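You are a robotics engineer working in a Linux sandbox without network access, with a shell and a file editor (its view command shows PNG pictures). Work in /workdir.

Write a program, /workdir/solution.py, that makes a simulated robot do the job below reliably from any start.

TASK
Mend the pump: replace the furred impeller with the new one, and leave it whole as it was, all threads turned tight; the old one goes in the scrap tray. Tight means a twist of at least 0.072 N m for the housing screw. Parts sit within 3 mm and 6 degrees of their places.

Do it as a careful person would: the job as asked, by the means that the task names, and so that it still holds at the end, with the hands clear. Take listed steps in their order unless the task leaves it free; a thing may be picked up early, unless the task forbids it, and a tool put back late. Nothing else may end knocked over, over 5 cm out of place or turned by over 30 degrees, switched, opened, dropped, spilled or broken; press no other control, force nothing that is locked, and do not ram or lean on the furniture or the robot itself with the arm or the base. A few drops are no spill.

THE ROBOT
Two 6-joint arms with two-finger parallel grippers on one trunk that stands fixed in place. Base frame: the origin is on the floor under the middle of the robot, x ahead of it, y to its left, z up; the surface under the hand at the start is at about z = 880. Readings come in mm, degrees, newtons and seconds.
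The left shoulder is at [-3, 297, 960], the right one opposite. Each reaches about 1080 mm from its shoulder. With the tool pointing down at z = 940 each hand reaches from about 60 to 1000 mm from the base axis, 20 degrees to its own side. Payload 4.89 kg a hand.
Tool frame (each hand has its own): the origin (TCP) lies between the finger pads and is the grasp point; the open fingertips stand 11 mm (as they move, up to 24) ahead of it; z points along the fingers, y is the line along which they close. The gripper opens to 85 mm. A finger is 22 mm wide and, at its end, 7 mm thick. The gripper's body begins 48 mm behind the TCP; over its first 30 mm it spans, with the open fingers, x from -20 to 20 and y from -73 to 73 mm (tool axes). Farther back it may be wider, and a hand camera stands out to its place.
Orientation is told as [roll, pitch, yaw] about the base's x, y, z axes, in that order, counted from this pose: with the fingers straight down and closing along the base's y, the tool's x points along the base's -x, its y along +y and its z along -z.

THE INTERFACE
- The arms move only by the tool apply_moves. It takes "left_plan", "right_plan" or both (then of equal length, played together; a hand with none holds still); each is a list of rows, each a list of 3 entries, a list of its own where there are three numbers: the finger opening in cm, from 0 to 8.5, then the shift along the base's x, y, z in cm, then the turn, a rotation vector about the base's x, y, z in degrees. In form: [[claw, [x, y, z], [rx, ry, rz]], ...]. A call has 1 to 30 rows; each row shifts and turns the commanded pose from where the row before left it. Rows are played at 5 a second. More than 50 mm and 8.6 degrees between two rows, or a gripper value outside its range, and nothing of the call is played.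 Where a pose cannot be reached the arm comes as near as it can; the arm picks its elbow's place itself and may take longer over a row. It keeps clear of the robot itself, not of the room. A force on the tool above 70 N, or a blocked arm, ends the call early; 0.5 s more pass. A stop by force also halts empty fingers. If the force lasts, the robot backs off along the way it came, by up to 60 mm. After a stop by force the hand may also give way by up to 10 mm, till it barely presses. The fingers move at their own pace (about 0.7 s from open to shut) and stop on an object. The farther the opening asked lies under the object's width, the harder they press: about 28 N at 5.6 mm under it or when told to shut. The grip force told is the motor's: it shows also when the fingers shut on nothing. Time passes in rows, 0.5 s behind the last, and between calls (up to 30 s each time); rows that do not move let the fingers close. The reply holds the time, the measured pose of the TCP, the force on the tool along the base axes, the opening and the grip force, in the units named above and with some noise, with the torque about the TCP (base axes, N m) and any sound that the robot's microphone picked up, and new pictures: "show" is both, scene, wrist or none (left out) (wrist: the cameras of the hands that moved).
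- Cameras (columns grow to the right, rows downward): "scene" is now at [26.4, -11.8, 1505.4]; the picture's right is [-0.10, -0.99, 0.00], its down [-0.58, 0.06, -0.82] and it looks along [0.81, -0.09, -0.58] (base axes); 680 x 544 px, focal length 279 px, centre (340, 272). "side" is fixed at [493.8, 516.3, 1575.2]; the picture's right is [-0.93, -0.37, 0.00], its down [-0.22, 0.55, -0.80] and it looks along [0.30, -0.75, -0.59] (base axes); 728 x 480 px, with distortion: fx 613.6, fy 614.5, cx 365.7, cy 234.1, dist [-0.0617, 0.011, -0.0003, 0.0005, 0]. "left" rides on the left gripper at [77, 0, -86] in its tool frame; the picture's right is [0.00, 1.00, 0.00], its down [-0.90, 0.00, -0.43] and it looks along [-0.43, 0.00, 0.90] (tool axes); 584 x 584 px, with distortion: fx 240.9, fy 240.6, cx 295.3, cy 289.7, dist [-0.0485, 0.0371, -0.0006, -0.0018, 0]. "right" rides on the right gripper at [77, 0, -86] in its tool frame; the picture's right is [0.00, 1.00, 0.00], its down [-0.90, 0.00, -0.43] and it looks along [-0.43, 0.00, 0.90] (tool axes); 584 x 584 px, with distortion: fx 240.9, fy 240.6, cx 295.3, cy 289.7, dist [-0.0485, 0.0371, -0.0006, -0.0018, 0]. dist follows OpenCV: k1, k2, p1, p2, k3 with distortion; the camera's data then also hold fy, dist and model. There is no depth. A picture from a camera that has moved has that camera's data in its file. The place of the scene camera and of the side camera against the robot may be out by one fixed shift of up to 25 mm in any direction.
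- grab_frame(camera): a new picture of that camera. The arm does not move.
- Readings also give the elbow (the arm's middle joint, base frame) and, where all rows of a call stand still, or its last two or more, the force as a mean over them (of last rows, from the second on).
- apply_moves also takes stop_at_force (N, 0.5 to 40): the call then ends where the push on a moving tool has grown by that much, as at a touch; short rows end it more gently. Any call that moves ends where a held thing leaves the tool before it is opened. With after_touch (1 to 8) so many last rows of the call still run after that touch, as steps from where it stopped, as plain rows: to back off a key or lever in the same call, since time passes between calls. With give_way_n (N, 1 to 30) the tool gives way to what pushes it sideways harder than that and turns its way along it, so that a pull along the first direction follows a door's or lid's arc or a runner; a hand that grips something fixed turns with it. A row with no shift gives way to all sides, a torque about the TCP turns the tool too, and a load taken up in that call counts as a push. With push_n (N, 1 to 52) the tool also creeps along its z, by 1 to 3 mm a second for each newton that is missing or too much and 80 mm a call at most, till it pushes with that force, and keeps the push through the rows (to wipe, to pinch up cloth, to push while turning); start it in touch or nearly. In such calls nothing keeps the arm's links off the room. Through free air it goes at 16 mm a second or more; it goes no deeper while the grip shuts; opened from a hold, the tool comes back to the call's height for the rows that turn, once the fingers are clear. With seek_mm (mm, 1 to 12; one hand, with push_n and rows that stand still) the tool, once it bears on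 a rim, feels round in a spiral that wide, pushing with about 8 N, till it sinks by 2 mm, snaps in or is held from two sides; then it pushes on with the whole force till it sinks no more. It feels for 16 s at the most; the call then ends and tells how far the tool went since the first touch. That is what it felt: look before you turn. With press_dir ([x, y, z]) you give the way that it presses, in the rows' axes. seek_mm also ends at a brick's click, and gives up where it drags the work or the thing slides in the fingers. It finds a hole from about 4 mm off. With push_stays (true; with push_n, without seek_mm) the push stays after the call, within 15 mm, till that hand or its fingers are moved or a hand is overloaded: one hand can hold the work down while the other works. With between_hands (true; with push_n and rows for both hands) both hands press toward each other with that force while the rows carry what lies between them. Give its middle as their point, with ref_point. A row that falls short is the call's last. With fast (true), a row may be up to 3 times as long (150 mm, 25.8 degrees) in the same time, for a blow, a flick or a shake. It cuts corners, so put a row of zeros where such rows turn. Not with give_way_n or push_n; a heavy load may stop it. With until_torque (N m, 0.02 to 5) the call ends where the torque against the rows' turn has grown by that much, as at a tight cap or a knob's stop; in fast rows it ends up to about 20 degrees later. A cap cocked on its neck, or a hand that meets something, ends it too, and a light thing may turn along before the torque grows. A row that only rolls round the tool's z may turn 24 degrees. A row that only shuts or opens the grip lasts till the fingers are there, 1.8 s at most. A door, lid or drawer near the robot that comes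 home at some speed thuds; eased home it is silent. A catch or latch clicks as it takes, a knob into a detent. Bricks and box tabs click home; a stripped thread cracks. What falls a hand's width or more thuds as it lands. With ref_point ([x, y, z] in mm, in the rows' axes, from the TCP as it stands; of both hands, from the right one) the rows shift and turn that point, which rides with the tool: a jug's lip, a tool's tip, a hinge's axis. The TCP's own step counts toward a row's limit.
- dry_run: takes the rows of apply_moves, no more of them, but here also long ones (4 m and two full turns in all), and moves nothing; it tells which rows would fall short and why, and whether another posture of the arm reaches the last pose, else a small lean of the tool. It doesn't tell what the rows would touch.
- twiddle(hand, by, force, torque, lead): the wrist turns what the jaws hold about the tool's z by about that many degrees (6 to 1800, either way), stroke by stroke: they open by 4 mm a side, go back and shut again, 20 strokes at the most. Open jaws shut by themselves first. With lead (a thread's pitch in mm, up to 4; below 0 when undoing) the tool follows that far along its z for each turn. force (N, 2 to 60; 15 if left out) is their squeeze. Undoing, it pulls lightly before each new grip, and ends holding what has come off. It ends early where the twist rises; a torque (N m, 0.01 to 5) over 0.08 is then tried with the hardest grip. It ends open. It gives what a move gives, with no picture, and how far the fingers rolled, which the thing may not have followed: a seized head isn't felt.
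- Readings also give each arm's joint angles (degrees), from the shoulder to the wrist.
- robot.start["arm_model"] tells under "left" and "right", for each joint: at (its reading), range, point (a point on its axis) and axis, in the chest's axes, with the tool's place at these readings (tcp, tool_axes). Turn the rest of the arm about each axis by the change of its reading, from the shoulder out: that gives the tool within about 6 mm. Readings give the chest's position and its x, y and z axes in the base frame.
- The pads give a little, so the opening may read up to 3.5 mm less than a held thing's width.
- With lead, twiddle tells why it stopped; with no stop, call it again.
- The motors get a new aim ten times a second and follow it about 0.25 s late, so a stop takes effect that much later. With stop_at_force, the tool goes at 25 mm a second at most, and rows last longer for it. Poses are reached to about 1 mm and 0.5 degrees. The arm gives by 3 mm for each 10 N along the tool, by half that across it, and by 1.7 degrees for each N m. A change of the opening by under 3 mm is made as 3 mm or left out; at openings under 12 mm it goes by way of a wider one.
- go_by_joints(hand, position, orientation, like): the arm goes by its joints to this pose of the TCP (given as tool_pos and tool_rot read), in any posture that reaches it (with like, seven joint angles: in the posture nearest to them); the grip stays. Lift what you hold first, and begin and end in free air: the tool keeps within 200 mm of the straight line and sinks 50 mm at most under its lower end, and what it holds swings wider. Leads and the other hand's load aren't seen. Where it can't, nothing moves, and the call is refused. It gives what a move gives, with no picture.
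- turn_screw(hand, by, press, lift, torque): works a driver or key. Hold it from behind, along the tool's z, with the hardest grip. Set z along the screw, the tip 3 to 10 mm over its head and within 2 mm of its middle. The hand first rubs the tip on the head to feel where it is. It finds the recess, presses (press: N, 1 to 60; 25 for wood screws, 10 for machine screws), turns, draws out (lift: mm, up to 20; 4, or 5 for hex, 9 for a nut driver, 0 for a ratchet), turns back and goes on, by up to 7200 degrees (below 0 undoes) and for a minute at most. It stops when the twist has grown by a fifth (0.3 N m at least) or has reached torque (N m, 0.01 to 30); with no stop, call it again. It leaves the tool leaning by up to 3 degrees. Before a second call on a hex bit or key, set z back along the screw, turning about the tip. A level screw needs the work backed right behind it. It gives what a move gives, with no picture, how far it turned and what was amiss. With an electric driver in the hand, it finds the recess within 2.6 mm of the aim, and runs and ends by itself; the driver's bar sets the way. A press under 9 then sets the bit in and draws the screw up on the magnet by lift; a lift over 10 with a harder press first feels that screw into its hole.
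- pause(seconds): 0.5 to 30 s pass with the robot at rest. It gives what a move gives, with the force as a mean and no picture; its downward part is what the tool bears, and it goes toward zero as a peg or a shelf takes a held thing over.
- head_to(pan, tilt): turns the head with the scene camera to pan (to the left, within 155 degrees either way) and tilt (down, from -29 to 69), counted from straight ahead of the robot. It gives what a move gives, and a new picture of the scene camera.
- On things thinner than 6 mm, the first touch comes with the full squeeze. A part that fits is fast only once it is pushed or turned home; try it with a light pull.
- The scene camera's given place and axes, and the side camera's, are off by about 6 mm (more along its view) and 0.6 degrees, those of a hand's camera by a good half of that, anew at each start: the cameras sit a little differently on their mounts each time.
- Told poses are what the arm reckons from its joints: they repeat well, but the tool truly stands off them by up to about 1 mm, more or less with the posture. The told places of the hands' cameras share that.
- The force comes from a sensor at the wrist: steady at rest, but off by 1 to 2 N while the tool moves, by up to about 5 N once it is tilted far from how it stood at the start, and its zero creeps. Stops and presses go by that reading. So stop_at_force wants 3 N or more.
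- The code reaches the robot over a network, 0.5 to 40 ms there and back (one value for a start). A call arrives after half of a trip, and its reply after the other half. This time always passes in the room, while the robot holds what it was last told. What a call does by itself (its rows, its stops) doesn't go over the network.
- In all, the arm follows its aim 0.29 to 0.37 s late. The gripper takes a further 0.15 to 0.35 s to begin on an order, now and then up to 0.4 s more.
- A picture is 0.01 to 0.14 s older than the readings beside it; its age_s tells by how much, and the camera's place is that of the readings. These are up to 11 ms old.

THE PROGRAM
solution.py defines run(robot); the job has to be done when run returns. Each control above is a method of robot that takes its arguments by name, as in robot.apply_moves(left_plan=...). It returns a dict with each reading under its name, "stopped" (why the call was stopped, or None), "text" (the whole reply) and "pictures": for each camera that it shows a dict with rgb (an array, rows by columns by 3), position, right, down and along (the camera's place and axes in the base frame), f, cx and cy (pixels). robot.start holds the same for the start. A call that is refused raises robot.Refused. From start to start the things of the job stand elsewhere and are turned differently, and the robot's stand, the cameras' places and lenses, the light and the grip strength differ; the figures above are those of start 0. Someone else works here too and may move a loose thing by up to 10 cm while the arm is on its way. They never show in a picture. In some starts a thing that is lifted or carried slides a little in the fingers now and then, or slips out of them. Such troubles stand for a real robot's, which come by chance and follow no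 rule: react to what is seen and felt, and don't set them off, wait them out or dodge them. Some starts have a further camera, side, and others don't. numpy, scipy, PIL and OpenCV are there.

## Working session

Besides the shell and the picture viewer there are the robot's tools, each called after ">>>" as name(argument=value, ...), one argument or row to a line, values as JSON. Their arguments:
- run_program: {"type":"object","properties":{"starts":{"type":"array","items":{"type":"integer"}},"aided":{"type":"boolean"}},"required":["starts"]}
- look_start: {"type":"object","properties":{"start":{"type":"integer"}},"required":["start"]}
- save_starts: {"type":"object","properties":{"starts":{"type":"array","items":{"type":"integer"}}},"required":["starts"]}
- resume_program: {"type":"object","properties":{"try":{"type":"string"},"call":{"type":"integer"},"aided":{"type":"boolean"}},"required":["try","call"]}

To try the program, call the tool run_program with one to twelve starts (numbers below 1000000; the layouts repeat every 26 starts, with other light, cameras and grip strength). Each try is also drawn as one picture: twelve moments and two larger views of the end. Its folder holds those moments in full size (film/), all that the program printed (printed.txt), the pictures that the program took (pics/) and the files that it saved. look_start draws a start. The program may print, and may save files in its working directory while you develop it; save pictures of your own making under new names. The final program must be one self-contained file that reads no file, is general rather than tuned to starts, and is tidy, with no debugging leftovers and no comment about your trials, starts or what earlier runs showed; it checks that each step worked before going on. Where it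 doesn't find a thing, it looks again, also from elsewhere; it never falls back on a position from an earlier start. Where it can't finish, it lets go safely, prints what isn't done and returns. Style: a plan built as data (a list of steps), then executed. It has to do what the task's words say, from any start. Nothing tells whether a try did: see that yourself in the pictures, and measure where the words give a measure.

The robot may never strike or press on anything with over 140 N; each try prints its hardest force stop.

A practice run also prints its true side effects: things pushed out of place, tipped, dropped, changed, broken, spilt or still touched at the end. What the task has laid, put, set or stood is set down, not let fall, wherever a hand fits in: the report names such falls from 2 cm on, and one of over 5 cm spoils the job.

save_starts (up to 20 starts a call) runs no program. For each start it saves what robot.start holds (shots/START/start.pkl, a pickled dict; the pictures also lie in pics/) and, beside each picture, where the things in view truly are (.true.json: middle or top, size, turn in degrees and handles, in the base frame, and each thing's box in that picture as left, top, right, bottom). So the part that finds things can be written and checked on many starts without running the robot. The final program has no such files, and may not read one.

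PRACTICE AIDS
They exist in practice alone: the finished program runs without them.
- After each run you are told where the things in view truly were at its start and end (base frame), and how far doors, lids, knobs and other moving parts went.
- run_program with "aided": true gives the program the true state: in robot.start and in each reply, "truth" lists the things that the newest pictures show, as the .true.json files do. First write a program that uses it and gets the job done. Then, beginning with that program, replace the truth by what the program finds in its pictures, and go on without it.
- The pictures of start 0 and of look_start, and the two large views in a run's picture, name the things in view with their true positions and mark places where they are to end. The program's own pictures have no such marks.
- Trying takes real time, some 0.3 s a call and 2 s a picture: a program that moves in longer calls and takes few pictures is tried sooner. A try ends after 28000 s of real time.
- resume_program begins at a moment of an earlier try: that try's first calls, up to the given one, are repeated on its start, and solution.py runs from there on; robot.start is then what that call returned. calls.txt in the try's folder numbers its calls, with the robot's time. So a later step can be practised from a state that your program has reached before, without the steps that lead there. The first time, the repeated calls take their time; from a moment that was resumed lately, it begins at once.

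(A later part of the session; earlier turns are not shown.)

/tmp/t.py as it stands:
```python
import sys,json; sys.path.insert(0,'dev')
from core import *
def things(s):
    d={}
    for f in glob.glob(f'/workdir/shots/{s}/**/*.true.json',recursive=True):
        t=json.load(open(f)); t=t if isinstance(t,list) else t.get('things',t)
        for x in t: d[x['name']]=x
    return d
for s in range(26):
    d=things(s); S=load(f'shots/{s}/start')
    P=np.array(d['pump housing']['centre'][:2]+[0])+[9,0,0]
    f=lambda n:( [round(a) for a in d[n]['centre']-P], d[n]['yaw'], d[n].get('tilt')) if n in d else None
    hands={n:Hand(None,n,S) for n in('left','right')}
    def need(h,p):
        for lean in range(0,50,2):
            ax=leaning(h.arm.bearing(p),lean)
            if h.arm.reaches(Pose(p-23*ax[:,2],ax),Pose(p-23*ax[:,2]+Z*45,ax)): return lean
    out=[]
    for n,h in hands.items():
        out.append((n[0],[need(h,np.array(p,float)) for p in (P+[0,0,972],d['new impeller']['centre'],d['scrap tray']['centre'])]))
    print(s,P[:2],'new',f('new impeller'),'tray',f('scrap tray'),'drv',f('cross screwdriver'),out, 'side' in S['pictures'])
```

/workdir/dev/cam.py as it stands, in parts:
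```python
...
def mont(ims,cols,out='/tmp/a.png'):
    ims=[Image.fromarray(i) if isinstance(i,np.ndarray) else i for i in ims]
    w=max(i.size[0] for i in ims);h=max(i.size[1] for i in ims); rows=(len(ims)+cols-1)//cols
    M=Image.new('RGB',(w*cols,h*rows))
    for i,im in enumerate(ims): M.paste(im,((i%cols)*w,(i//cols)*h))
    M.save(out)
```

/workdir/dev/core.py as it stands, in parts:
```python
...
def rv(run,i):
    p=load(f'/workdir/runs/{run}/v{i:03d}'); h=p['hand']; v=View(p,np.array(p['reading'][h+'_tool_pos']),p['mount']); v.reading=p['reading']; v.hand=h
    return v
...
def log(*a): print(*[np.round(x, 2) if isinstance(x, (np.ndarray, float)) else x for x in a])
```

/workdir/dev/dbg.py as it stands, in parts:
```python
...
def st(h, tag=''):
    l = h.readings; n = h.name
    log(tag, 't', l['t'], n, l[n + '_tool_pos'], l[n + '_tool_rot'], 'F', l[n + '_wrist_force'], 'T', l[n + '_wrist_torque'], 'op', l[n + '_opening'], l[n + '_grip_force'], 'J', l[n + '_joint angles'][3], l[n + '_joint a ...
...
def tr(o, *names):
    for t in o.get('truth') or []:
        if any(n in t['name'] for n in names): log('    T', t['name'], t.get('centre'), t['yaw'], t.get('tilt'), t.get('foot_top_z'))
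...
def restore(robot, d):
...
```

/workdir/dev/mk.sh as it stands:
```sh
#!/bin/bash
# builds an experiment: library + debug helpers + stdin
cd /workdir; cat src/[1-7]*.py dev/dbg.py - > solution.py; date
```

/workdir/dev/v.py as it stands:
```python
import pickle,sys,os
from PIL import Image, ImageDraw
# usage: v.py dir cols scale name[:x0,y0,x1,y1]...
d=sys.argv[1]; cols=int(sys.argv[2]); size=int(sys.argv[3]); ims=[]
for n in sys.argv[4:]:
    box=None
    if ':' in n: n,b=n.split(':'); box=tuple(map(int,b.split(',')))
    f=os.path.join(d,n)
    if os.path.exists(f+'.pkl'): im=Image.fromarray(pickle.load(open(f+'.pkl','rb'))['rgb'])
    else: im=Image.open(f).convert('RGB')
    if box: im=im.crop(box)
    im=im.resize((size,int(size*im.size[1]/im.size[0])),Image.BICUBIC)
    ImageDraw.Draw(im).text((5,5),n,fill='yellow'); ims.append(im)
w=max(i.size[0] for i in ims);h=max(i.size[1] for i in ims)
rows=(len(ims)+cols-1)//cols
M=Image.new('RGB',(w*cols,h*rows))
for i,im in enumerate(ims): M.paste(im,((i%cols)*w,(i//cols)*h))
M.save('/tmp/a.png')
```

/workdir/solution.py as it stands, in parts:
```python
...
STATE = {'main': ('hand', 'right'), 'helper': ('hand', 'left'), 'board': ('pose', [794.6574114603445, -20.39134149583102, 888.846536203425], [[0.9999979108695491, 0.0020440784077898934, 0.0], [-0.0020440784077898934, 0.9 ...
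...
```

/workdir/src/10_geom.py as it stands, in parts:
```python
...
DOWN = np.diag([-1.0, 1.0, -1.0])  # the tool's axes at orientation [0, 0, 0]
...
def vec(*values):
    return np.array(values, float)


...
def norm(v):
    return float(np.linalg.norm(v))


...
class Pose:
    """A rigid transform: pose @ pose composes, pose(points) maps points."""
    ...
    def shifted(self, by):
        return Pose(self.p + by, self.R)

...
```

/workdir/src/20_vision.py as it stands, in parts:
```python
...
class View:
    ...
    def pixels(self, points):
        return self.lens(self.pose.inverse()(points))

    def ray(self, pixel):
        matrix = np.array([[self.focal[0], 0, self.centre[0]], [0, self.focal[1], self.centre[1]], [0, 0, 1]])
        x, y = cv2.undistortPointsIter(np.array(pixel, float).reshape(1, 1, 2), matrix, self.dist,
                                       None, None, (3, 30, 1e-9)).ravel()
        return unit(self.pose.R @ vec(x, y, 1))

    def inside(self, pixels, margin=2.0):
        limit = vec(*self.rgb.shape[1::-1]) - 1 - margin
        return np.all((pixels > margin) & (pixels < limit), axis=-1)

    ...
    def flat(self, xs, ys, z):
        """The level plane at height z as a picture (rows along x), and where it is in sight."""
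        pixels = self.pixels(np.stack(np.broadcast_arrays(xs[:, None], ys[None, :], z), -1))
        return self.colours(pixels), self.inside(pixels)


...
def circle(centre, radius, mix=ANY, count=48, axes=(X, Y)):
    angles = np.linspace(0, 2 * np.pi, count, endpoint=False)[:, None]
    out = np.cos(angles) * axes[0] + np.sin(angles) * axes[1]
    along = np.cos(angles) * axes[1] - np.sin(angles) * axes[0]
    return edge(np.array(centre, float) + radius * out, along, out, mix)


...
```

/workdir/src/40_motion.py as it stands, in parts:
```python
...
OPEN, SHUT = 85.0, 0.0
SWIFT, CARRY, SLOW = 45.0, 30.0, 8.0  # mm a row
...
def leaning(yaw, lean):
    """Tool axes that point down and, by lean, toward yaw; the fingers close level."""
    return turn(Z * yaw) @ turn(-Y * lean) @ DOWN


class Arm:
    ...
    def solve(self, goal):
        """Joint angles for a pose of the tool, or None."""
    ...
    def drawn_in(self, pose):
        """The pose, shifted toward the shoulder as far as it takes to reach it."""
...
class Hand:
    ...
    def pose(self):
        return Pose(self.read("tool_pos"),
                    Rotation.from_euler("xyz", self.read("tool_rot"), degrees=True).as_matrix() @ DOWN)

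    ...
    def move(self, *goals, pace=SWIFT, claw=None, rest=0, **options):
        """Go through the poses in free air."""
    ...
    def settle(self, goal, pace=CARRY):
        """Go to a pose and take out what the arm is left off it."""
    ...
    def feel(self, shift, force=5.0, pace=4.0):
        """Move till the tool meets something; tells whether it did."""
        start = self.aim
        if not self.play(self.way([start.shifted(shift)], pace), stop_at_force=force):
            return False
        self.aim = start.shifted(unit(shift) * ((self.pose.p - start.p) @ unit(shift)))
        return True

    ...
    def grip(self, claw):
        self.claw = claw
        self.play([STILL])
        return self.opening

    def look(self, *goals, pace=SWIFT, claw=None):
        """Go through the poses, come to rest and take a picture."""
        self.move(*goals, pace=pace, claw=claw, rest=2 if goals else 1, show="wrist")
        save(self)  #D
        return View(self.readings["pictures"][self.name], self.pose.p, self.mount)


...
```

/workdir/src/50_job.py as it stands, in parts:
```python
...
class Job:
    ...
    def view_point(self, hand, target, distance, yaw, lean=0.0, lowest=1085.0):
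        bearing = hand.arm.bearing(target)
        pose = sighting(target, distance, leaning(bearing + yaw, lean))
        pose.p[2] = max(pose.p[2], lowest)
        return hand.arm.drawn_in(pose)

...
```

```bash
cd /workdir; sed -i "s/d\['scrap tray'\]\['centre'\])/(d.get('scrap tray') or {'centre':P+[10,190,904]})['centre'])/" /tmp/t.py; python3 /tmp/t.py; cat shots/0/pics/000_scene.true.json | head -c 2500
```

```text
0 [ 795. -120.] new ([-85, -177, 901], 110.0, 19) tray None drv ([60, -175, 905], -90.0, 0) [('l', [12, 18, 0]), ('r', [0, 0, 4])] True
1 [795.  30.] new ([-85, -144, 901], -84.0, 19) tray ([10, 190, 904], -90.0, 0) drv None [('l', [0, 0, 0]), ('r', [2, 0, 22])] True
2 [795. -70.] new ([-87, -176, 900], -117.0, 17) tray None drv None [('l', [6, 10, 0]), ('r', [0, 0, 8])] True
3 [745.  80.] new ([-66, -101, 903], 174.0, 0) tray ([10, 190, 904], -90.0, 0) drv ([60, -175, 905], -90.0, 0) [('l', [0, 0, 0]), ('r', [0, 0, 20])] True
4 [ 845. -120.] new ([-69, -119, 903], 108.0, 0) tray None drv None [('l', [20, 20, 0]), ('r', [0, 0, 12])] True
5 [795.  30.] new ([-81, -170, 902], 20.0, 23) tray ([10, 190, 904], -90.0, 0) drv None [('l', [0, 0, 0]), ('r', [2, 0, 22])] True
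6 [795. -70.] new ([-81, -128, 902], -148.0, 22) tray None drv None [('l', [6, 4, 0]), ('r', [0, 0, 8])] True
7 [745.  80.] new ([-8, -159, 903], 178.0, 0) tray ([10, 190, 904], -90.0, 0) drv None [('l', [0, 0, 0]), ('r', [0, 0, 20])] True
8 [795. -70.] new ([-42, -151, 903], 61.0, 0) tray ([10, 190, 904], -90.0, 0) drv None [('l', [6, 14, 0]), ('r', [0, 0, 8])] True
9 [795. -20.] new ([-20, -130, 903], -90.0, 0) tray ([46, 123, 904], -180.0, 0) drv ([60, -175, 905], -90.0, 0) [('l', [2, 8, 0]), ('r', [0, 0, 12])] True
10 [795.  30.] new ([-82, -144, 902], -176.0, 22) tray None drv None [('l', [0, 0, 0]), ('r', [2, 0, 22])] True
11 [ 845. -120.] new ([1, -104, 903], -169.0, 0) tray ([10, 190, 904], -90.0, 0) drv None [('l', [20, 30, 0]), ('r', [0, 0, 12])] True
12 [ 795. -120.] new ([-81, -129, 902], 111.0, 23) tray ([10, 190, 904], -90.0, 0) drv None [('l', [12, 12, 0]), ('r', [0, 0, 4])] True
13 [795. -20.] new ([-40, -165, 903], 51.0, 0) tray None drv None [('l', [2, 8, 0]), ('r', [0, 0, 14])] True
14 [795.  30.] new ([-49, -109, 903], -141.0, 0) tray None drv None [('l', [0, 0, 0]), ('r', [2, 0, 22])] True
15 [795. -20.] new ([-20, -130, 903], -90.0, 0) tray None drv None [('l', [2, 8, 0]), ('r', [0, 0, 14])] True
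16 [795.  30.] new ([-83, -127, 901], 9.0, 21) tray None drv ([60, -175, 905], -90.0, 0) [('l', [0, 0, 0]), ('r', [2, 0, 22])] True
17 [ 795. -120.] new ([-58, -166, 903], -107.0, 0) tray None drv ([60, -175, 905], -90.0, 0) [('l', [12, 20, 0]), ('r', [0, 0, 4])] True
18 [795.  30.] new ([-44, -109, 903], -169.0, 0) tray None drv None [('l', [0, 0, 0]), ('r', [2, 0, 22])] True
19 [795. -20.] new ([-20, -130, 903], -90.0, 0) tray ([10, 190, 904], -90.0, 0) drv None [('l', [2, 8, 0]), ('r', [0, 0, 14])] True
20 [795. -20.] new ([-85, -153, 901], -37.0, 19) tray None drv None [('l', [2, 0, 0]), ('r', [0, 0, 14])] True
21 [795. -20.] new ([-20, -130, 903], -90.0, 0) tray ([-8, 145, 904], 161.0, 0) drv ([60, -175, 905], -90.0, 0) [('l', [2, 8, 0]), ('r', [0, 0, 6])] True
22 [745.  80.] new ([-20, -130, 903], -90.0, 0) tray ([10, 190, 904], -90.0, 0) drv None [('l', [0, 0, 0]), ('r', [0, 0, 20])] True
23 [795. -70.] new ([-40, -149, 903], -124.0, 0) tray None drv None [('l', [6, 14, 0]), ('r', [0, 0, 8])] True
24 [ 845. -120.] new ([-73, -123, 903], 126.0, 0) tray ([10, 190, 904], -90.0, 0) drv None [('l', [20, 20, 0]), ('r', [0, 0, 12])] True
25 [745.  80.] new ([-55, -104, 903], -101.0, 0) tray None drv None [('l', [0, 0, 0]), ('r', [0, 0, 20])] True
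{"time_s": 0.0, "things": [{"name": "new impeller", "centre": [710.0, -297.0, 901.0], "size": [50.0, 50.0, 27.0], "yaw": 110.0, "tilt": 19, "foot_top_z": [878.0, 924.0], "box": [397, 290, 413, 304]}, {"name": "pump housing", "centre": [786.0, -120.0, 998.0], "size": [112.0, 118.0, 84.0], "yaw": -90.0, "tilt": 0, "foot_top_z": [956.0, 1040.0], "box": [330, 245, 368, 280]}, {"name": "housing screw", "centre": [795.0, -72.0, 957.0], "size": [9.0, 9.0, 16.0], "yaw": -90.0, "tilt": 0, "foot_top_z": [949.0, 965.0]}, {"name": "housing screw", "centre": [795.0, -168.0, 957.0], "size": [9.0, 9.0, 16.0], "yaw": -90.0, "tilt": 0, "foot_top_z": [949.0, 965.0]}, {"name": "drainpump scrap", "top": [825.0, 3.0, 894.0], "size": [114.0, 89.0], "yaw": -179.0}, {"name": "cross screwdriver", "centre": [855.0, -295.0, 905.0], "size": [204.0, 34.0, 31.0], "yaw": -90.0, "tilt": 0, "foot_top_z": [890.0, 921.0], "handles": [[855.0, -239.0, 905.0]], "box": [366, 265, 420, 274]}, {"name": "washed stamp", "centre": [950.0, -460.0, 915.0], "size": [56.0, 32.0, 70.0], "yaw": -90.0, "tilt": 0, "foot_top_z": [880.0, 950.0], "box": [419, 241, 435, 260]}]}
```

```bash
cd /workdir; cat > /tmp/r.py <<'E'
def run(robot):
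    job = restore(robot, STATE)
    h = job.main
    def scene(*n): tr(robot.grab_frame(camera='scene'), *(n or ('motor', 'strainer', 'impeller', 'scrap')))
    axes = DOWN
    grasp = Pose(job.pump(Z * 36) - axes[:, 2] * 23, axes)
    h.move(h.arm.drawn_in(grasp.shifted(Z * 40)), claw=36)
    h.settle(grasp, SLOW)
    h.grip(SHUT)
    h.move(h.aim.shifted(Z * 40), pace=6, rest=2)
    place = vec(630, job.pump.p[1] - 110, 880)
    over = h.aim.shifted((place - job.pump.p) * vec(1, 1, 0))
    h.move(over, over.shifted(-Z * 105), pace=20, rest=2)
    h.feel(-Z * 35, 4, 2)
    h.grip(36); h.move(h.aim.shifted(Z * 30), pace=SLOW); h.look(h.aim.shifted(Z * 110))
    axes = leaning(35, 14)
    grasp = Pose(job.pump(Z * 17) - axes[:, 2] * 23, axes)
    h.look(grasp.shifted(Z * 35), claw=36)
    h.settle(grasp, SLOW); h.grip(SHUT); st(h, 'grip')
    h.look(h.aim.shifted(Z * 36), pace=5); scene()
    place = vec(835, 103, 894)
    over = h.aim.shifted((place - job.pump.p) * vec(1, 1, 0))
    h.look(h.arm.drawn_in(over), pace=20); st(h, 'over')
    h.look(over.shifted(-Z * 80), pace=15); st(h, 'over')
    h.feel(-Z * 30, 4, 2); st(h, 'down')
    h.grip(36); h.look(h.aim.shifted(Z * 40), pace=SLOW); scene()
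    h.move(h.arm.drawn_in(h.aim.shifted(Z * 80)))
    for dist, yaw, lean in ((150, 0, 0), (130, -60, 15), (130, 60, 15), (130, -30, -20)):
        h.look(job.view_point(h, job.pump(Z * 15), dist, yaw, lean, 1020), claw=OPEN)
    h.look(Pose(job.pump(Z * 65), DOWN), claw=36)
    h.look(Pose(job.pump(Z * 55), DOWN), claw=36)
    h.move(h.aim.shifted(vec(-50, 0, 60)))
    for t in (vec(630, -130, 900), vec(625, 10, 920), vec(775, -150, 900), vec(790, -240, 900)):
        for dist, yaw, lean in ((200, 0, 0), (200, -60, 10)):
            h.look(job.view_point(h, t, dist, yaw, lean, 1020), claw=OPEN)
    h.look(job.view_point(h, vec(700, -20, 890), 420, 0, 0, 1020))
E
(echo "STATE = $(cat runs/015_start9/open.txt)"; cat /tmp/r.py) | dev/mk.sh
```

```text
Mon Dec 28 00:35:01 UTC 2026
```

>>> resume_program(
  try="015_start9",
  call=180,
  aided=true,
)

```text
start 9: the program ran to its end; ended at 481 s after 38 calls; force stops 0; side effects: drainpump driver is still touched; picture: runs/017_start9/film.png
truly, at the start (base frame, mm): new impeller middle [775.0, -150.0, 903.0], turned -90.0 degrees; strainer middle [795.0, -20.0, 981.0], turned -90.0 degrees; pump housing middle [786.0, -20.0, 998.0], turned -90.0 degrees; housing screw middle [795.0, 28.0, 957.0], turned -90.0 degrees; housing screw middle [795.0, -68.0, 957.0], turned -90.0 degrees; drainpump scrap top [841.0, 103.0, 894.0], turned -180.0 degrees; cross screwdriver middle [855.0, -195.0, 905.0], turned -90.0 degrees; pump motor middle [795.0, -20.0, 934.0], turned -90.0 degrees; scrap tray middle [841.0, 103.0, 904.0], turned -180.0 degrees
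truly, at the end (base frame, mm): new impeller middle [775.0, -150.0, 903.0], turned -90.0 degrees; strainer middle [630.0, -130.0, 905.0], turned -90.0 degrees; pump housing middle [616.0, 9.0, 922.0], turned -90.0 degrees; housing screw middle [624.0, 57.0, 888.0], turned 109.0 degrees; housing screw middle [624.0, -39.0, 888.0], turned -167.0 degrees; furred impeller middle [835.0, 103.0, 907.0], turned -90.0 degrees; drainpump scrap top [841.0, 103.0, 894.0], turned -180.0 degrees; cross screwdriver middle [483.0, 347.0, 1192.0], turned -177.0 degrees; pump motor middle [795.0, -20.0, 934.0], turned -90.0 degrees; drain pump job board middle [805.0, -20.0, 893.0], turned -90.0 degrees; scrap tray middle [841.0, 103.0, 904.0], turned -180.0 degrees
truly, parts that move: ticket printer power switch turns from 0 (shut) to 24 (open) degrees: -0 at the start, -0 to -0 on the way, -0 at the end; ticket printer print key slides from 0 (shut) to 3 (open) mm: -0 at the start, -0 to -0 on the way, -0 at the end; tickets drawer slides from 0 (shut) to 390 (open) mm: 0 at the start, 0 to 0 on the way, 0 at the end; ticket printer lid turns from 0 (shut) to 95 (open) degrees: -0 at the start, -0 to -0 on the way, -0 at the end
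```

```bash
cd /workdir; cut -c1-210 runs/017_start9/log.txt; python3 dev/v.py runs/017_start9 3 500 v003:150,150,450,450 v005:150,150,450,450 v006:150,100,450,400 v007:200,150,400,350 v008:200,150,400,350 v009:200,150,400,350 v010:200,150,400,350 v011:200,200,400,400 v021
```

```text
  pic 1 right
  pic 2 right
grip t 427.1 right [790.8, -23.4, 994.4] [0.0, -14.1, 35.1] F [0.0, 0.2, -0.1] T [-0.06, -0.04, 0.01] op 15.7 38.5 J 59.9 -16.7 
  pic 3 right
    T new impeller [775.0, -150.0, 903.0] -90.0 0 [890.0, 917.0]
    T strainer [630.0, -130.0, 905.0] -90.0 0 [880.0, 930.0]
    T furred impeller [795.0, -20.0, 1005.0] -90.0 0 [992.0, 1019.0]
    T drainpump scrap None -180.0 None None
    T pump motor [795.0, -20.0, 934.0] -90.0 0 [890.0, 978.0]
    T scrap tray [841.0, 103.0, 904.0] -180.0 0 [890.0, 918.0]
  pic 4 right
over t 432.2 right [825.7, 96.9, 1030.2] [0.0, -14.1, 35.1] F [0.3, -0.5, -1.1] T [0.07, -0.01, 0.02] op 15.7 38.7 J 17.0 -9.8 
  pic 5 right
over t 434.4 right [829.7, 99.4, 950.7] [0.0, -14.1, 35.1] F [0.3, 0.1, -0.8] T [-0.02, 0.03, 0.02] op 15.7 38.3 J 30.4 -9.8 
down t 437.4 right [829.9, 99.5, 932.2] [0.0, -14.1, 35.1] F [0.3, 0.6, 0.2] T [-0.1, 0.01, 0.01] op 15.7 38.5 J 32.7 -9.8 stopped in row 12 (right hand): the force on the tool changed by as much as was asked; 
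  pic 6 right
    T new impeller [775.0, -150.0, 903.0] -90.0 0 [890.0, 917.0]
    T strainer [630.0, -130.0, 905.0] -90.0 0 [880.0, 930.0]
    T furred impeller [835.0, 103.0, 907.0] -90.0 0 [894.0, 921.0]
    T drainpump scrap None -180.0 None None
    T scrap tray [841.0, 103.0, 904.0] -180.0 0 [890.0, 918.0]
    T pump motor [795.0, -20.0, 934.0] -90.0 0 [890.0, 978.0]
  pic 7 right
  pic 8 right
  pic 9 right
  pic 10 right
  pic 11 right
  pic 12 right
  pic 13 right
  pic 14 right
  pic 15 right
  pic 16 right
  pic 17 right
  pic 18 right
  pic 19 right
  pic 20 right
  pic 21 right
```

View /tmp/a.png

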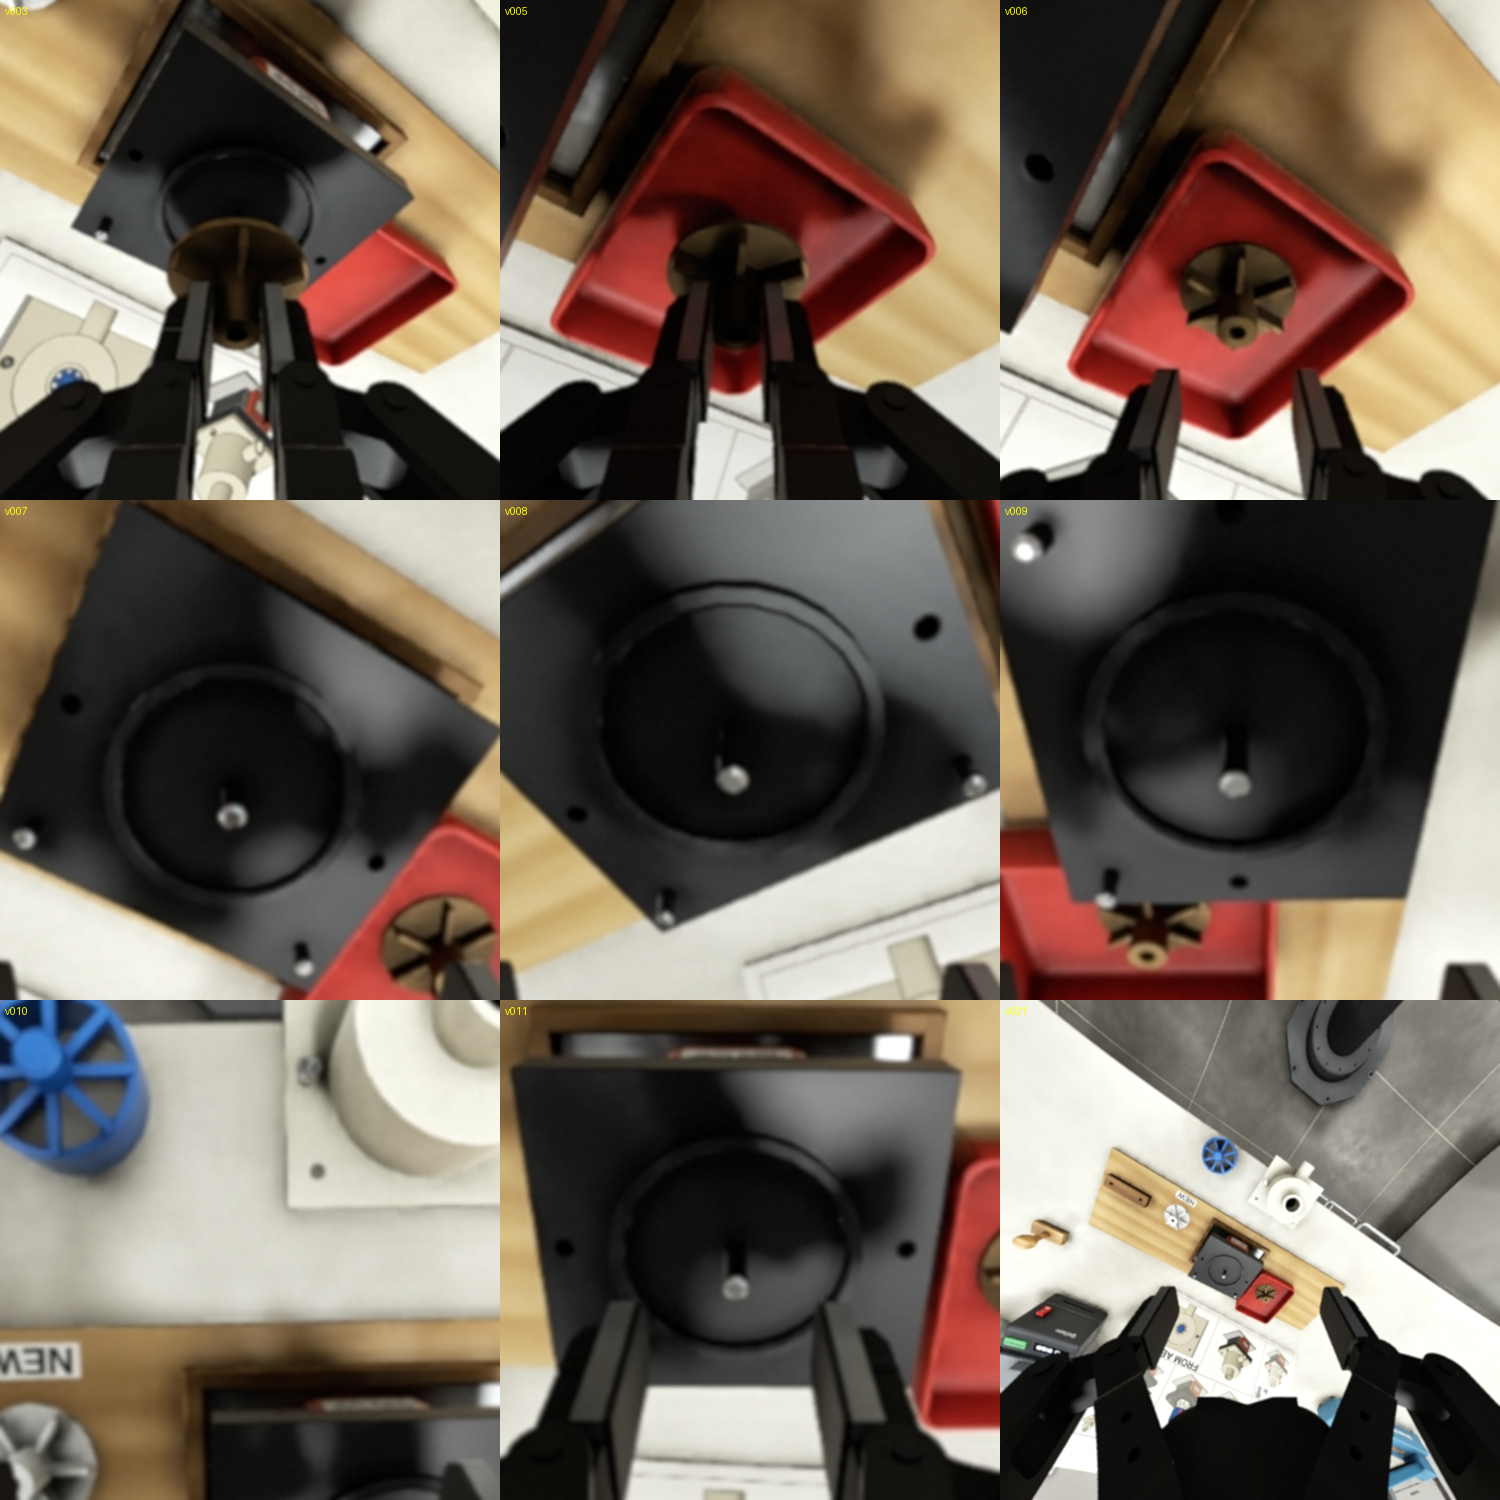

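```bash
cd /workdir; cat > /tmp/t.py <<'E'
import sys; sys.path.insert(0,'dev')
from core import *
views=[rv('017_start9',i) for i in (7,8,9,11,12)]
# triangulate bright tops
def tri(guess):
    rays=[]
    for v in views:
        px=v.pixels(np.array(guess,float)); 
        if not v.inside(px,10): continue
        x,y=np.int32(px); g=v.rgb[y-8:y+9,x-8:x+9].astype(float).mean(-1)
        w=np.clip(g-70,0,50); yy,xx=np.mgrid[y-8:y+9,x-8:x+9]
        if w.sum()==0: continue
        c=vec((w*xx).sum(),(w*yy).sum())/w.sum(); rays.append((v.pose.p,v.ray(c),math.sqrt(w.sum()/50/np.pi)*norm(v.pose.p-guess)/241))
    A=sum(np.eye(3)-np.outer(d,d) for _,d,_ in rays); b=sum((np.eye(3)-np.outer(d,d))@o for o,d,_ in rays); p=np.linalg.solve(A,b)
    log(p-vec(795,-20,956),[round(norm(np.cross(p-o,d)),2) for o,d,_ in rays],[round(r,2) for _,_,r in rays])
tri((795,-20,978))
ims=[]
for v in views:
    for z,c,r in ((22,(0,0),2.8),(10,(36,44),2),(10,(36,-44),2)):
        xs=np.arange(-12,12,.1)+795+c[0]; ys=np.arange(-12,12,.1)-20+c[1]
        im,_=v.flat(xs,ys,956+z); im=np.clip(255*(np.clip(im,0,255)/255)**.6,0,255).astype(np.uint8).copy()
        cv2.circle(im,(120,120),int(r*10),(255,0,255),1); ims.append(im)
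mont([ims[j*3+i] for i in range(3) for j in range(5)],5)
E
python3 /tmp/t.py
```

```text
[ 0.44  0.04 20.49] [0.73, 0.07, 0.3, 0.44, 0.09] [2.57, 2.56, 3.1, 3.19, 2.67]
```

View /tmp/a.png

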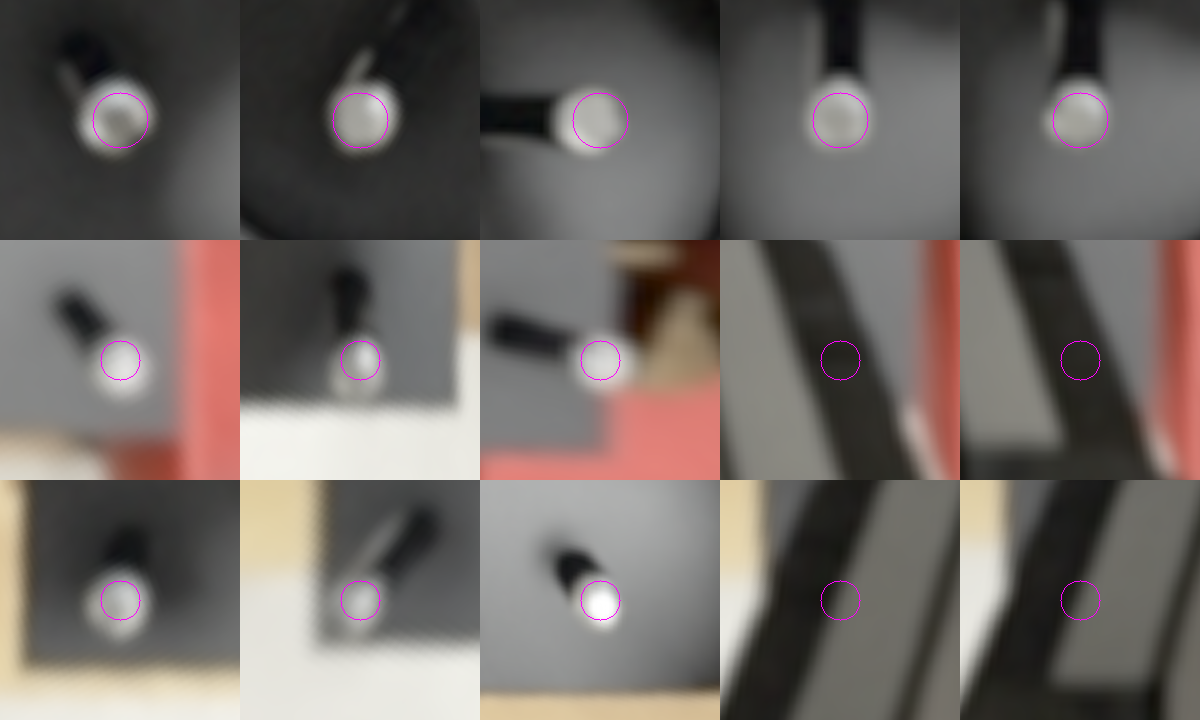

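```bash
cd /workdir; grep -v "pic \|  X" runs/015_start4/log.txt | cut -c1-170 | sed -n 1,95p
```

```text
calib left [-4.11 -0.53 -1.12  0.1  -0.05 -0.2   0.23  0.34 -0.92  0.02  0.02  0.08
 -0.34 -0.35  0.    0.    0.   -0.12] [0.76 0.82 0.96 0.8  0.66 1.   0.77 0.7  1.  ]
calib right [ 0.8  -1.9  -0.51  0.03 -0.07 -0.12 -0.46 -0.52  0.13  0.01 -0.01 -0.1
  0.22 -0.12  0.    0.    0.   -0.03] [0.91 0.96 0.95 0.69 0.93 1.   0.88 0.92 0.88]
driver [ 0.65  0.16 -0.14] [-0.02 -0.49  0.  ] [ -1.1    0.23 204.35] 0.76
 t 37.3 right [904.7, -235.5, 915.8] [0.0, -3.2, 89.6] F [0.7, 0.3, 0.3] T [-0.04, 0.09, 0.01] op 52.3 0.1 J 36.3 -87.1 
picked t 39.5 right [904.7, -235.5, 916.1] [-0.1, -3.2, 89.4] F [0.7, 0.4, 1.2] T [-0.04, 0.07, 0.02] op 33.1 43.1 J 36.3 -87.0 
giving t 46.4 right [693.4, -10.0, 1116.7] [59.9, 0.1, 0.2] F [0.3, 1.5, 1.9] T [-0.42, 0.01, 0.02] op 33.1 42.9 J 83.2 11.4 
driver [-0.18  0.97  0.08] [-0.22  0.09  0.  ] [1.5000e-01 1.7600e+00 2.0458e+02] 0.55
held right [-41.74  -0.05  11.1 ] [162.75  -0.72  10.25]
there t 58.1 left [649.2, 3.9, 1113.2] [-60.2, 0.4, 0.3] F [2.3, 0.4, 1.4] T [0.08, 0.11, -0.3] op 54.2 0.1 J 91.5 14.2 
shut t 59.6 left [649.2, 3.9, 1113.5] [-60.3, 0.4, 0.2] F [2.1, 0.8, 2.2] T [-0.13, 0.01, -0.47] op 27.3 43.3 J 91.4 14.1 
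 t 59.6 right [693.6, -10.0, 1116.4] [59.9, 0.1, 0.2] F [-0.3, 1.1, 0.8] T [-0.22, 0.03, 0.2] op 33.1 42.9 J 83.1 11.3 
alone t 61.1 left [649.3, 3.9, 1113.0] [-60.2, 0.4, 0.3] F [2.1, 0.3, 1.8] T [0.13, 0.09, -0.28] op 27.3 42.6 J 91.5 14.2 
driver [ 0.24 -0.34 -0.69] [ 0.2  -0.06 -0.  ] [ 1.0000e-02 -1.0500e+00  2.0381e+02] 0.66
held left [-86.68  -0.42   4.89] [117.81   0.78   5.55]
giving t 71.3 left [650.7, 3.5, 1111.7] [-0.4, -44.6, -89.8] F [1.7, 0.2, 1.5] T [0.07, 0.16, -0.19] op 27.3 42.5 J 83.3 -75.3 
driver [-1.2   0.5   0.18] [0.1  0.61 0.  ] [9.9000e-01 1.5000e-01 2.0467e+02] 0.54
held left [-86.5   -1.46   4.1 ] [117.97   1.15   6.49]
there t 84.4 right [650.4, -32.2, 1140.7] [44.8, -0.4, -0.1] F [1.0, 1.3, 2.0] T [-0.32, 0.13, 0.09] op 54.2 0.1 J 82.3 11.2 
shut t 85.9 right [650.4, -32.7, 1140.5] [44.7, -0.4, -0.1] F [0.7, 0.6, 2.4] T [-0.32, 0.09, 0.06] op 33.1 42.7 J 82.3 11.2 
 t 85.9 left [650.7, 3.6, 1111.7] [-0.4, -44.6, -89.7] F [1.6, 0.7, 0.9] T [0.01, 0.12, -0.16] op 27.3 42.9 J 83.4 -75.3 
alone t 87.4 right [650.4, -32.4, 1140.9] [44.7, -0.4, -0.1] F [0.9, 1.4, 2.2] T [-0.37, 0.12, 0.08] op 33.1 42.7 J 82.3 11.2 
driver [-0.19 -0.86 -0.2 ] [-0.28 -0.14 -0.  ] [-6.800e-01  1.400e-01  2.043e+02] 0.69
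held right [ -0.05   0.49 -40.57] [  0.49   0.52 163.93]
DUMP held t 95.7
pump [-0.25 -0.11  0.  ] 0.2 0.95
contact 8.42
    down [0.09 0.28 8.22] [-1.  -0.1  9.4]
  stroke 111.7 [0.91 0.2  8.85] [-0.2 -0.3  8.9] -0.0 33.1 
    down [1.   0.39 8.65] [-0.4  0.3  5.1]
  stroke 120.5 [ 1.14 -0.3   8.2 ] [0.5 0.1 5. ] -0.01 33.1 
    down [1.09 0.42 9.03] [-0.7  0.   5.9]
  stroke 129.3 [ 1.1  -0.44  8.55] [0.1 0.4 4.6] 0.01 33.1 
    down [1.09 0.28 8.8 ] [-0.8  0.6  5. ]
  stroke 139.3 [ 0.95 -0.32  9.37] [0.1 1.  5.6] -0.01 33.1 
    down [ 0.05 -1.51  8.47] [-1.2 -1.4  4.6]
  stroke 148.0 [-0.58  0.18  8.1 ] [-0.8  0.6  4.7] -0.0 32.8 
    down [ 0.38 -0.91  9.23] [-1.  -1.2  7.2]
  stroke 156.7 [-0.38  0.02  8.8 ] [-0.3  1.1  5.9] 0.0 32.8 
    down [ 0.7  -0.24  8.9 ] [-0.7 -0.4  5.1]
  stroke 166.8 [-0.33 -0.16  9.45] [-0.6  0.   6.4] -0.0 32.8 
    down [ 0.57 -0.31  9.54] [-0.5 -0.1  3.7]
  stroke 175.5 [ 0.12  0.1  10.1 ] [-0.6  0.2  4.4] -0.01 32.8 
    down [ 0.6  -0.65 11.07] [-0.2 -0.7  5.1]
  stroke 186.8 [0.26 0.36 9.98] [-0.3  0.2  4.1] 0.01 32.8 
    down [0.79 0.19 8.01] [0.1 0.8 1.8]
  stroke 195.5 [ 0.3  -0.17  7.9 ] [-0.2  0.3  2.8] 0.01 32.8 
    down [0.78 0.24 7.88] [-0.1 -0.3  5.1]
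  stroke 204.2 [0.5  0.14 8.15] [0.5 0.4 4.7] -0.01 32.8 
risen 3.17
    T housing screw [844.0, -72.0, 962.0] -80.0 0 [954.0, 970.0]
pump [0.   0.51 0.  ] 0.14 0.89
contact 4.32
    down [ 0.56 -0.55  3.16] [-0.5 -0.9  5.4]
  stroke 227.8 [ 0.25 -0.76  3.76] [-0.8 -0.7  6.5] -0.01 32.8 
    down [ 0.36 -0.59  3.95] [-0.9 -0.7  3.9]
  stroke 236.5 [-0.19 -0.56  4.41] [-0.5 -1.2  4.7] 0.01 32.8 
    down [ 0.76 -0.55  5.57] [-0.9 -0.4  6.4]
  stroke 245.2 [ 0.05 -0.94  5.12] [ 0.1 -0.8  6.6] -0.0 32.8 
    down [ 1.33 -0.23  2.67] [ 0.3  1.3 -1.1]
  stroke 255.4 [ 0.76 -1.34  2.12] [ 0.2 -1.5 -1. ] 0.02 32.8 
    down [0.56 1.2  1.79] [-0.1  1.7  4.3]
  stroke 268.2 [-4.72 -4.72  1.84] [-2.8 -2.7  6.7] -0.01 32.8 
    down [0.8  0.92 1.63] [-0.8  0.9  4.9]
  stroke 278.2 [-3.78 -4.27  1.86] [-2.7 -3.1  5.9] -0.0 32.8 
risen 1.36
    T housing screw [844.0, -72.0, 962.0] -80.0 0 [954.0, 970.0]
    T housing screw [845.0, -168.0, 959.0] 21.0 0 [951.0, 967.0]
giving t 286.2 right [649.8, -31.6, 1142.3] [44.6, 0.1, 0.1] F [1.2, 1.3, 0.8] T [-0.29, 0.14, 0.12] op 32.8 42.4 J 81.6 11.0 
driver [ 0.96 -2.85 -3.75] [-2.31 -0.94 -0.  ] [ -2.38   5.4  200.55] 0.67
held right [ -3.01   1.08 -44.32] [ 6.3500e+00 -1.0000e-01  1.5996e+02]
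there t 299.0 left [648.5, 2.3, 1116.7] [-2.7, -45.8, -86.0] F [1.8, 0.6, 1.2] T [0.03, 0.13, -0.19] op 53.8 0.0 J 84.1 -72.3 
shut t 300.5 left [648.4, 2.3, 1116.8] [-2.7, -45.8, -86.0] F [1.4, 0.5, 1.1] T [0.03, 0.15, -0.16] op 27.3 42.9 J 84.1 -72.3 
 t 300.5 right [649.5, -31.4, 1142.5] [44.5, 0.1, 0.1] F [1.1, 0.9, 0.6] T [-0.24, 0.07, 0.04] op 32.8 42.7 J 81.6 11.1 
alone t 302.0 left [648.5, 2.3, 1116.5] [-2.7, -45.8, -86.0] F [1.6, 0.6, 1.4] T [0.04, 0.13, -0.18] op 27.3 42.3 J 84.1 -72.3 
driver [ 0.19 -0.    0.71] [-0.51  0.56  0.  ] [  2.21   1.81 205.19] 0.53
held left [-85.83  -0.     5.45] [118.65  -0.5    7.97]
DUMP free t 312.3
pump [0.44 0.44 0.  ] 0.87
at t 324.1 right [840.3, -119.3, 1042.0] [-0.1, -9.9, 0.2] F [-1.1, -0.5, -0.3] T [0.09, -0.17, 0.03] op 53.4 0.1 J 46.0 12.2 
grip t 325.6 right [840.3, -119.3, 1042.0] [-0.1, -9.9, 0.0] F [-1.5, -0.5, -0.2] T [0.18, -0.18, 0.07] op 32.0 42.7 J 46.0 12.4 
lift t 327.8 right [840.6, -119.5, 1043.7] [-0.1, -9.8, 0.0] F [-0.7, -0.6, -1.5] T [0.11, -0.1, 0.04] op 32.0 42.7 J 45.7 12.4 
lift t 329.1 right [840.7, -119.2, 1044.9] [0.3, -9.7, -0.1] F [-1.4, -0.2, -8.1] T [0.33, -0.04, -0.03] op 32.0 42.7 J 45.4 12.3 
lift t 330.4 right [841.3, -118.6, 1047.3] [0.7, -9.6, 0.0] F [-1.9, 1.4, -9.4] T [0.54, -0.04, 0.11] op 32.0 42.6 J 45.0 12.1 
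lift t 331.8 right [841.8, -118.3, 1050.2] [0.8, -9.6, -0.2] F [-1.8, 1.3, -10.6] T [0.59, -0.06, 0.0] op 32.0 42.8 J 44.5 12.3 
    T pump housing [837.0, -117.0, 1006.0] -90.0 1 [963.0, 1050.0]
    T housing screw [845.0, -69.0, 966.0] -80.0 1 [958.0, 974.0]
    T housing screw [846.0, -165.0, 965.0] 21.0 3 [956.0, 973.0]
    T pump motor [845.0, -119.0, 937.0] -90.0 3 [890.0, 984.0]
lift t 335.5 right [841.5, -119.2, 1102.3] [0.0, -9.8, -0.1] F [-0.4, -0.1, -12.8] T [0.07, -0.07, -0.01] op 32.0 42.6 J 34.8 12.4 
    T pump housing [837.0, -118.0, 1058.0] -90.0 1 [1015.0, 1101.0]
    T housing screw [845.0, -70.0, 1018.0] -79.0 1 [1010.0, 1026.0]
    T housing screw [845.0, -166.0, 1017.0] 21.0 8 [1008.0, 1026.0]
    T pump motor [845.0, -122.0, 986.0] -90.0 8 [934.0, 1038.0]
```

```bash
cd /workdir; for s in 22 1; do grep -v "pic \|  X\| down " runs/015_start$s/log.txt | cut -c1-150 | grep "stroke\|contact\|held\|risen\|alone\|driver\|shut"; done
```

```text
driver [ 0.57  0.28 -1.11] [-0.07 -0.35 -0.  ] [ -0.66   0.51 203.39] 0.69
driver [ 0.45  2.33 -0.07] [ 0.64 -0.02  0.  ] [3.8000e-01 4.0000e-02 2.0442e+02] 0.61
held right [-85.8    0.17  11.52] [118.69  -0.33  13.58]
shut t 58.6 left [650.5, 31.4, 1144.0] [-44.7, -0.2, 0.2] F [1.3, 1.0, 0.3] T [0.22, 0.07, -0.14] op 29.3 20.6 J 81.8 11.5 
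alone t 59.8 left [650.5, 30.9, 1143.9] [-44.8, -0.2, 0.2] F [1.2, -1.7, -0.3] T [0.16, 0.1, -0.12] op 29.3 20.8 J 81.9 11.6 
driver [-0.55 -0.23  0.61] [-0.17  0.15  0.  ] [  0.     0.38 205.11] 0.82
held left [  1.14  -0.31 -39.52] [ 9.0000e-02 -6.5000e-01  1.6497e+02]
DUMP held t 67.8
contact 8.22
  stroke 83.8 [ 0.08 -0.28  7.52] [ 0.8 -0.8  7.4] -0.0 29.3 
  stroke 94.8 [ 0.17 -0.05  8.33] [0.  0.  8.3] -0.01 29.3 
  stroke 103.3 [-0.11 -0.32  8.62] [-0.5  0.   7.5] -0.01 29.3 
  stroke 111.9 [ 0.06 -0.29  9.12] [-0.5  0.1  4.8] 0.01 29.3 
  stroke 122.1 [ 0.24 -0.58  9.73] [ 0.5 -0.8  7.7] -0.0 29.3 
  stroke 131.8 [ 0.07 -0.52 10.42] [-0.7 -0.4  5.6] 0.0 29.3 
  stroke 141.6 [ 0.18 -0.53 10.73] [0.1 0.3 7.4] -0.0 29.3 
  stroke 150.2 [-0.09 -0.7  11.42] [0.1 0.3 7.2] -0.0 29.3 
  stroke 158.7 [-0.2  -0.19 11.52] [-0.5 -0.1  5.3] 0.01 29.3 
  stroke 167.2 [-0.07 -0.47 11.62] [0.  0.2 5.3] 0.0 29.3 
  stroke 175.8 [-0.11 -0.42 11.32] [-0.8  0.2  5.3] 0.0 29.3 
risen 3.9
contact 7.62
  stroke 196.9 [-0.36 -0.22  7.02] [-0.2 -0.1  7.7] -0.0 29.3 
  stroke 205.4 [-0.41 -0.16  7.42] [-0.9 -0.4  4.9] -0.0 29.3 
  stroke 213.9 [-0.4  -0.07  7.92] [ 0.  -0.2  7.1] 0.0 29.3 
  stroke 222.6 [-0.35  0.06  8.52] [-0.8  0.5  7.4] -0.01 29.3 
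  stroke 231.1 [-0.42  0.02  8.92] [-0.6  0.3  5.5] -0.01 29.3 
  stroke 240.9 [-0.61 -0.08  9.62] [-0.2  0.6  7.2] 0.0 29.3 
  stroke 249.5 [-0.41  0.12 10.22] [0.  0.2 4.5] -0.02 29.3 
  stroke 260.7 [-0.05 -0.25 10.52] [-0.1  0.9  8.4] -0.02 29.3 
  stroke 270.5 [-0.31  0.31 10.82] [0.1 0.1 5.5] 0.01 29.3 
  stroke 279.0 [-0.31  0.41 10.62] [-0.3  1.   5.3] 0.01 29.3 
  stroke 287.8 [-0.21  0.13 10.82] [-0.2  0.3  5.2] -0.0 29.3 
  stroke 296.3 [-0.36  0.18 10.52] [-0.6  0.1  5.4] 0.0 29.3 
risen 3.8
driver [ 0.49 -0.1  -1.55] [-0.08  0.01  0.  ] [5.2000e-01 1.8000e-01 2.0295e+02] 0.8
held left [  0.66  -0.21 -41.08] [ -0.43  -0.82 163.42]
shut t 317.1 right [650.5, -3.4, 1114.5] [-0.3, -44.9, 90.0] F [1.7, 0.0, -0.6] T [0.04, 0.08, 0.07] op 27.2 20.9 J 83.7 -75.0 
alone t 318.5 right [650.3, -3.2, 1114.3] [-0.3, -44.9, 90.0] F [0.5, 0.0, -0.3] T [0.05, 0.06, 0.07] op 27.2 21.2 J 83.7 -75.0 
driver [0.18 0.71 0.98] [ 1.12 -0.2  -0.  ] [ -0.51  -3.28 205.44] 0.65
held right [-85.08  -0.26   4.09] [119.38   0.12   8.18]
driver [ 1.28  0.08 -0.88] [-0.02 -0.43  0.  ] [-2.4000e-01  1.4000e-01  2.0361e+02] 0.78
driver [-0.15  1.34  0.3 ] [0.41 0.02 0.  ] [-9.0000e-02 -1.2000e-01  2.0479e+02] 0.62
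held right [-86.18  -0.7   11.52] [118.31   0.64  13.63]
shut t 56.9 left [649.4, 31.4, 1143.9] [-44.4, 0.0, 0.0] F [0.0, 0.4, -1.3] T [-0.01, 0.07, 0.01] op 29.3 29.0 J 81.6 11.2 
alone t 58.1 left [649.4, 31.1, 1143.8] [-44.5, 0.0, 0.0] F [0.2, -1.1, -0.9] T [0.02, 0.1, -0.02] op 29.3 28.8 J 81.6 11.2 
driver [-0.45  0.18  0.36] [-0.15  0.18  0.  ] [  0.21   0.72 204.86] 0.77
held left [  0.32  -0.56 -39.4 ] [-1.000e-02 -6.000e-02  1.651e+02]
DUMP held t 66.0
contact 7.27
  stroke 84.0 [0.12 0.23 6.48] [-1.   0.6  8.7] -0.0 29.3 
  stroke 92.5 [ 0.12 -0.19  7.3 ] [-0.8  0.5  7.7] -0.0 29.3 
  stroke 100.9 [0.38 0.27 7.9 ] [-0.5  0.4  8.3] -0.01 29.3 
  stroke 109.4 [-0.07  0.02  8.28] [-0.8  0.8  7.2] -0.0 29.3 
  stroke 121.6 [ 0.28 -0.21  8.88] [-0.9  1.1  8.7] -0.01 29.3 
  stroke 130.3 [ 0.35 -0.26  9.31] [-0.4  0.9  7.9] -0.0 29.3 
  stroke 138.8 [ 0.12 -0.62 10.1 ] [0.1 0.7 7.8] -0.02 29.3 
  stroke 148.5 [3.20e-01 1.00e-02 1.04e+01] [-0.9  1.   7.4] -0.03 29.3 
  stroke 157.0 [ 0.79 -0.92 10.5 ] [-0.5  0.7  6.8] 0.02 29.3 
  stroke 165.5 [ 0.75 -0.28 10.69] [-0.6  1.   5.4] -0.0 29.3 
  stroke 174.0 [ 0.89 -0.7  10.6 ] [-0.2  0.5  6.6] 0.01 29.3 
risen 3.91
contact 6.96
  stroke 195.3 [ 0.29 -0.96  6.26] [ 0.2 -1.   6.6] -0.02 29.3 
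  stroke 203.8 [-0.02 -0.4   6.74] [ 0.6 -1.1  5.5] -0.02 29.3 
  stroke 212.2 [ 0.27 -0.39  7.16] [ 0.1 -1.1  5.6] -0.02 29.3 
  stroke 222.0 [ 0.35 -0.41  7.63] [-0.9 -0.7  6.2] 0.0 29.3 
  stroke 230.5 [ 0.12 -0.24  8.42] [-0.2 -0.5  6.6] 0.0 29.3 
  stroke 238.9 [ 0.05 -0.31  8.93] [-0.2 -0.6  4.9] -0.01 29.3 
  stroke 247.4 [ 0.1  -0.21  9.53] [ 0.1 -0.9  4.9] -0.01 29.3 
  stroke 256.2 [ 0.39 -0.49 10.22] [ 0.2 -0.6  5.2] -0.01 29.3 
  stroke 264.8 [ 0.25  0.16 10.29] [ 0.3 -0.2  5.1] -0.02 29.3 
  stroke 273.3 [ 0.28  0.25 10.02] [ 0.3 -0.9  4.3] -0.0 29.3 
  stroke 282.0 [ 0.67  0.15 10.15] [ 0.  -0.3  4.8] -0.0 29.3 
risen 3.96
driver [ 0.15 -0.47 -0.8 ] [-0.5   0.03  0.  ] [  0.27   1.31 203.7 ] 0.78
held left [  0.17  -0.09 -40.2 ] [ -0.28  -1.37 164.3 ]
shut t 303.6 right [650.5, -4.2, 1115.1] [0.2, -44.4, 89.7] F [1.6, 1.0, 0.7] T [-0.2, 0.09, 0.08] op 27.1 28.7 J 83.1 -75.1 
alone t 305.1 right [650.4, -4.1, 1114.9] [0.2, -44.4, 89.7] F [0.8, 1.0, 0.6] T [-0.12, 0.08, 0.08] op 27.1 29.0 J 83.1 -75.1 
driver [-0.21  0.42  0.86] [ 1.24  0.07 -0.  ] [ 5.0000e-02 -4.0000e+00  2.0531e+02] 0.51
held right [-85.22   0.55   4.82] [119.21  -0.68  10.09]
```

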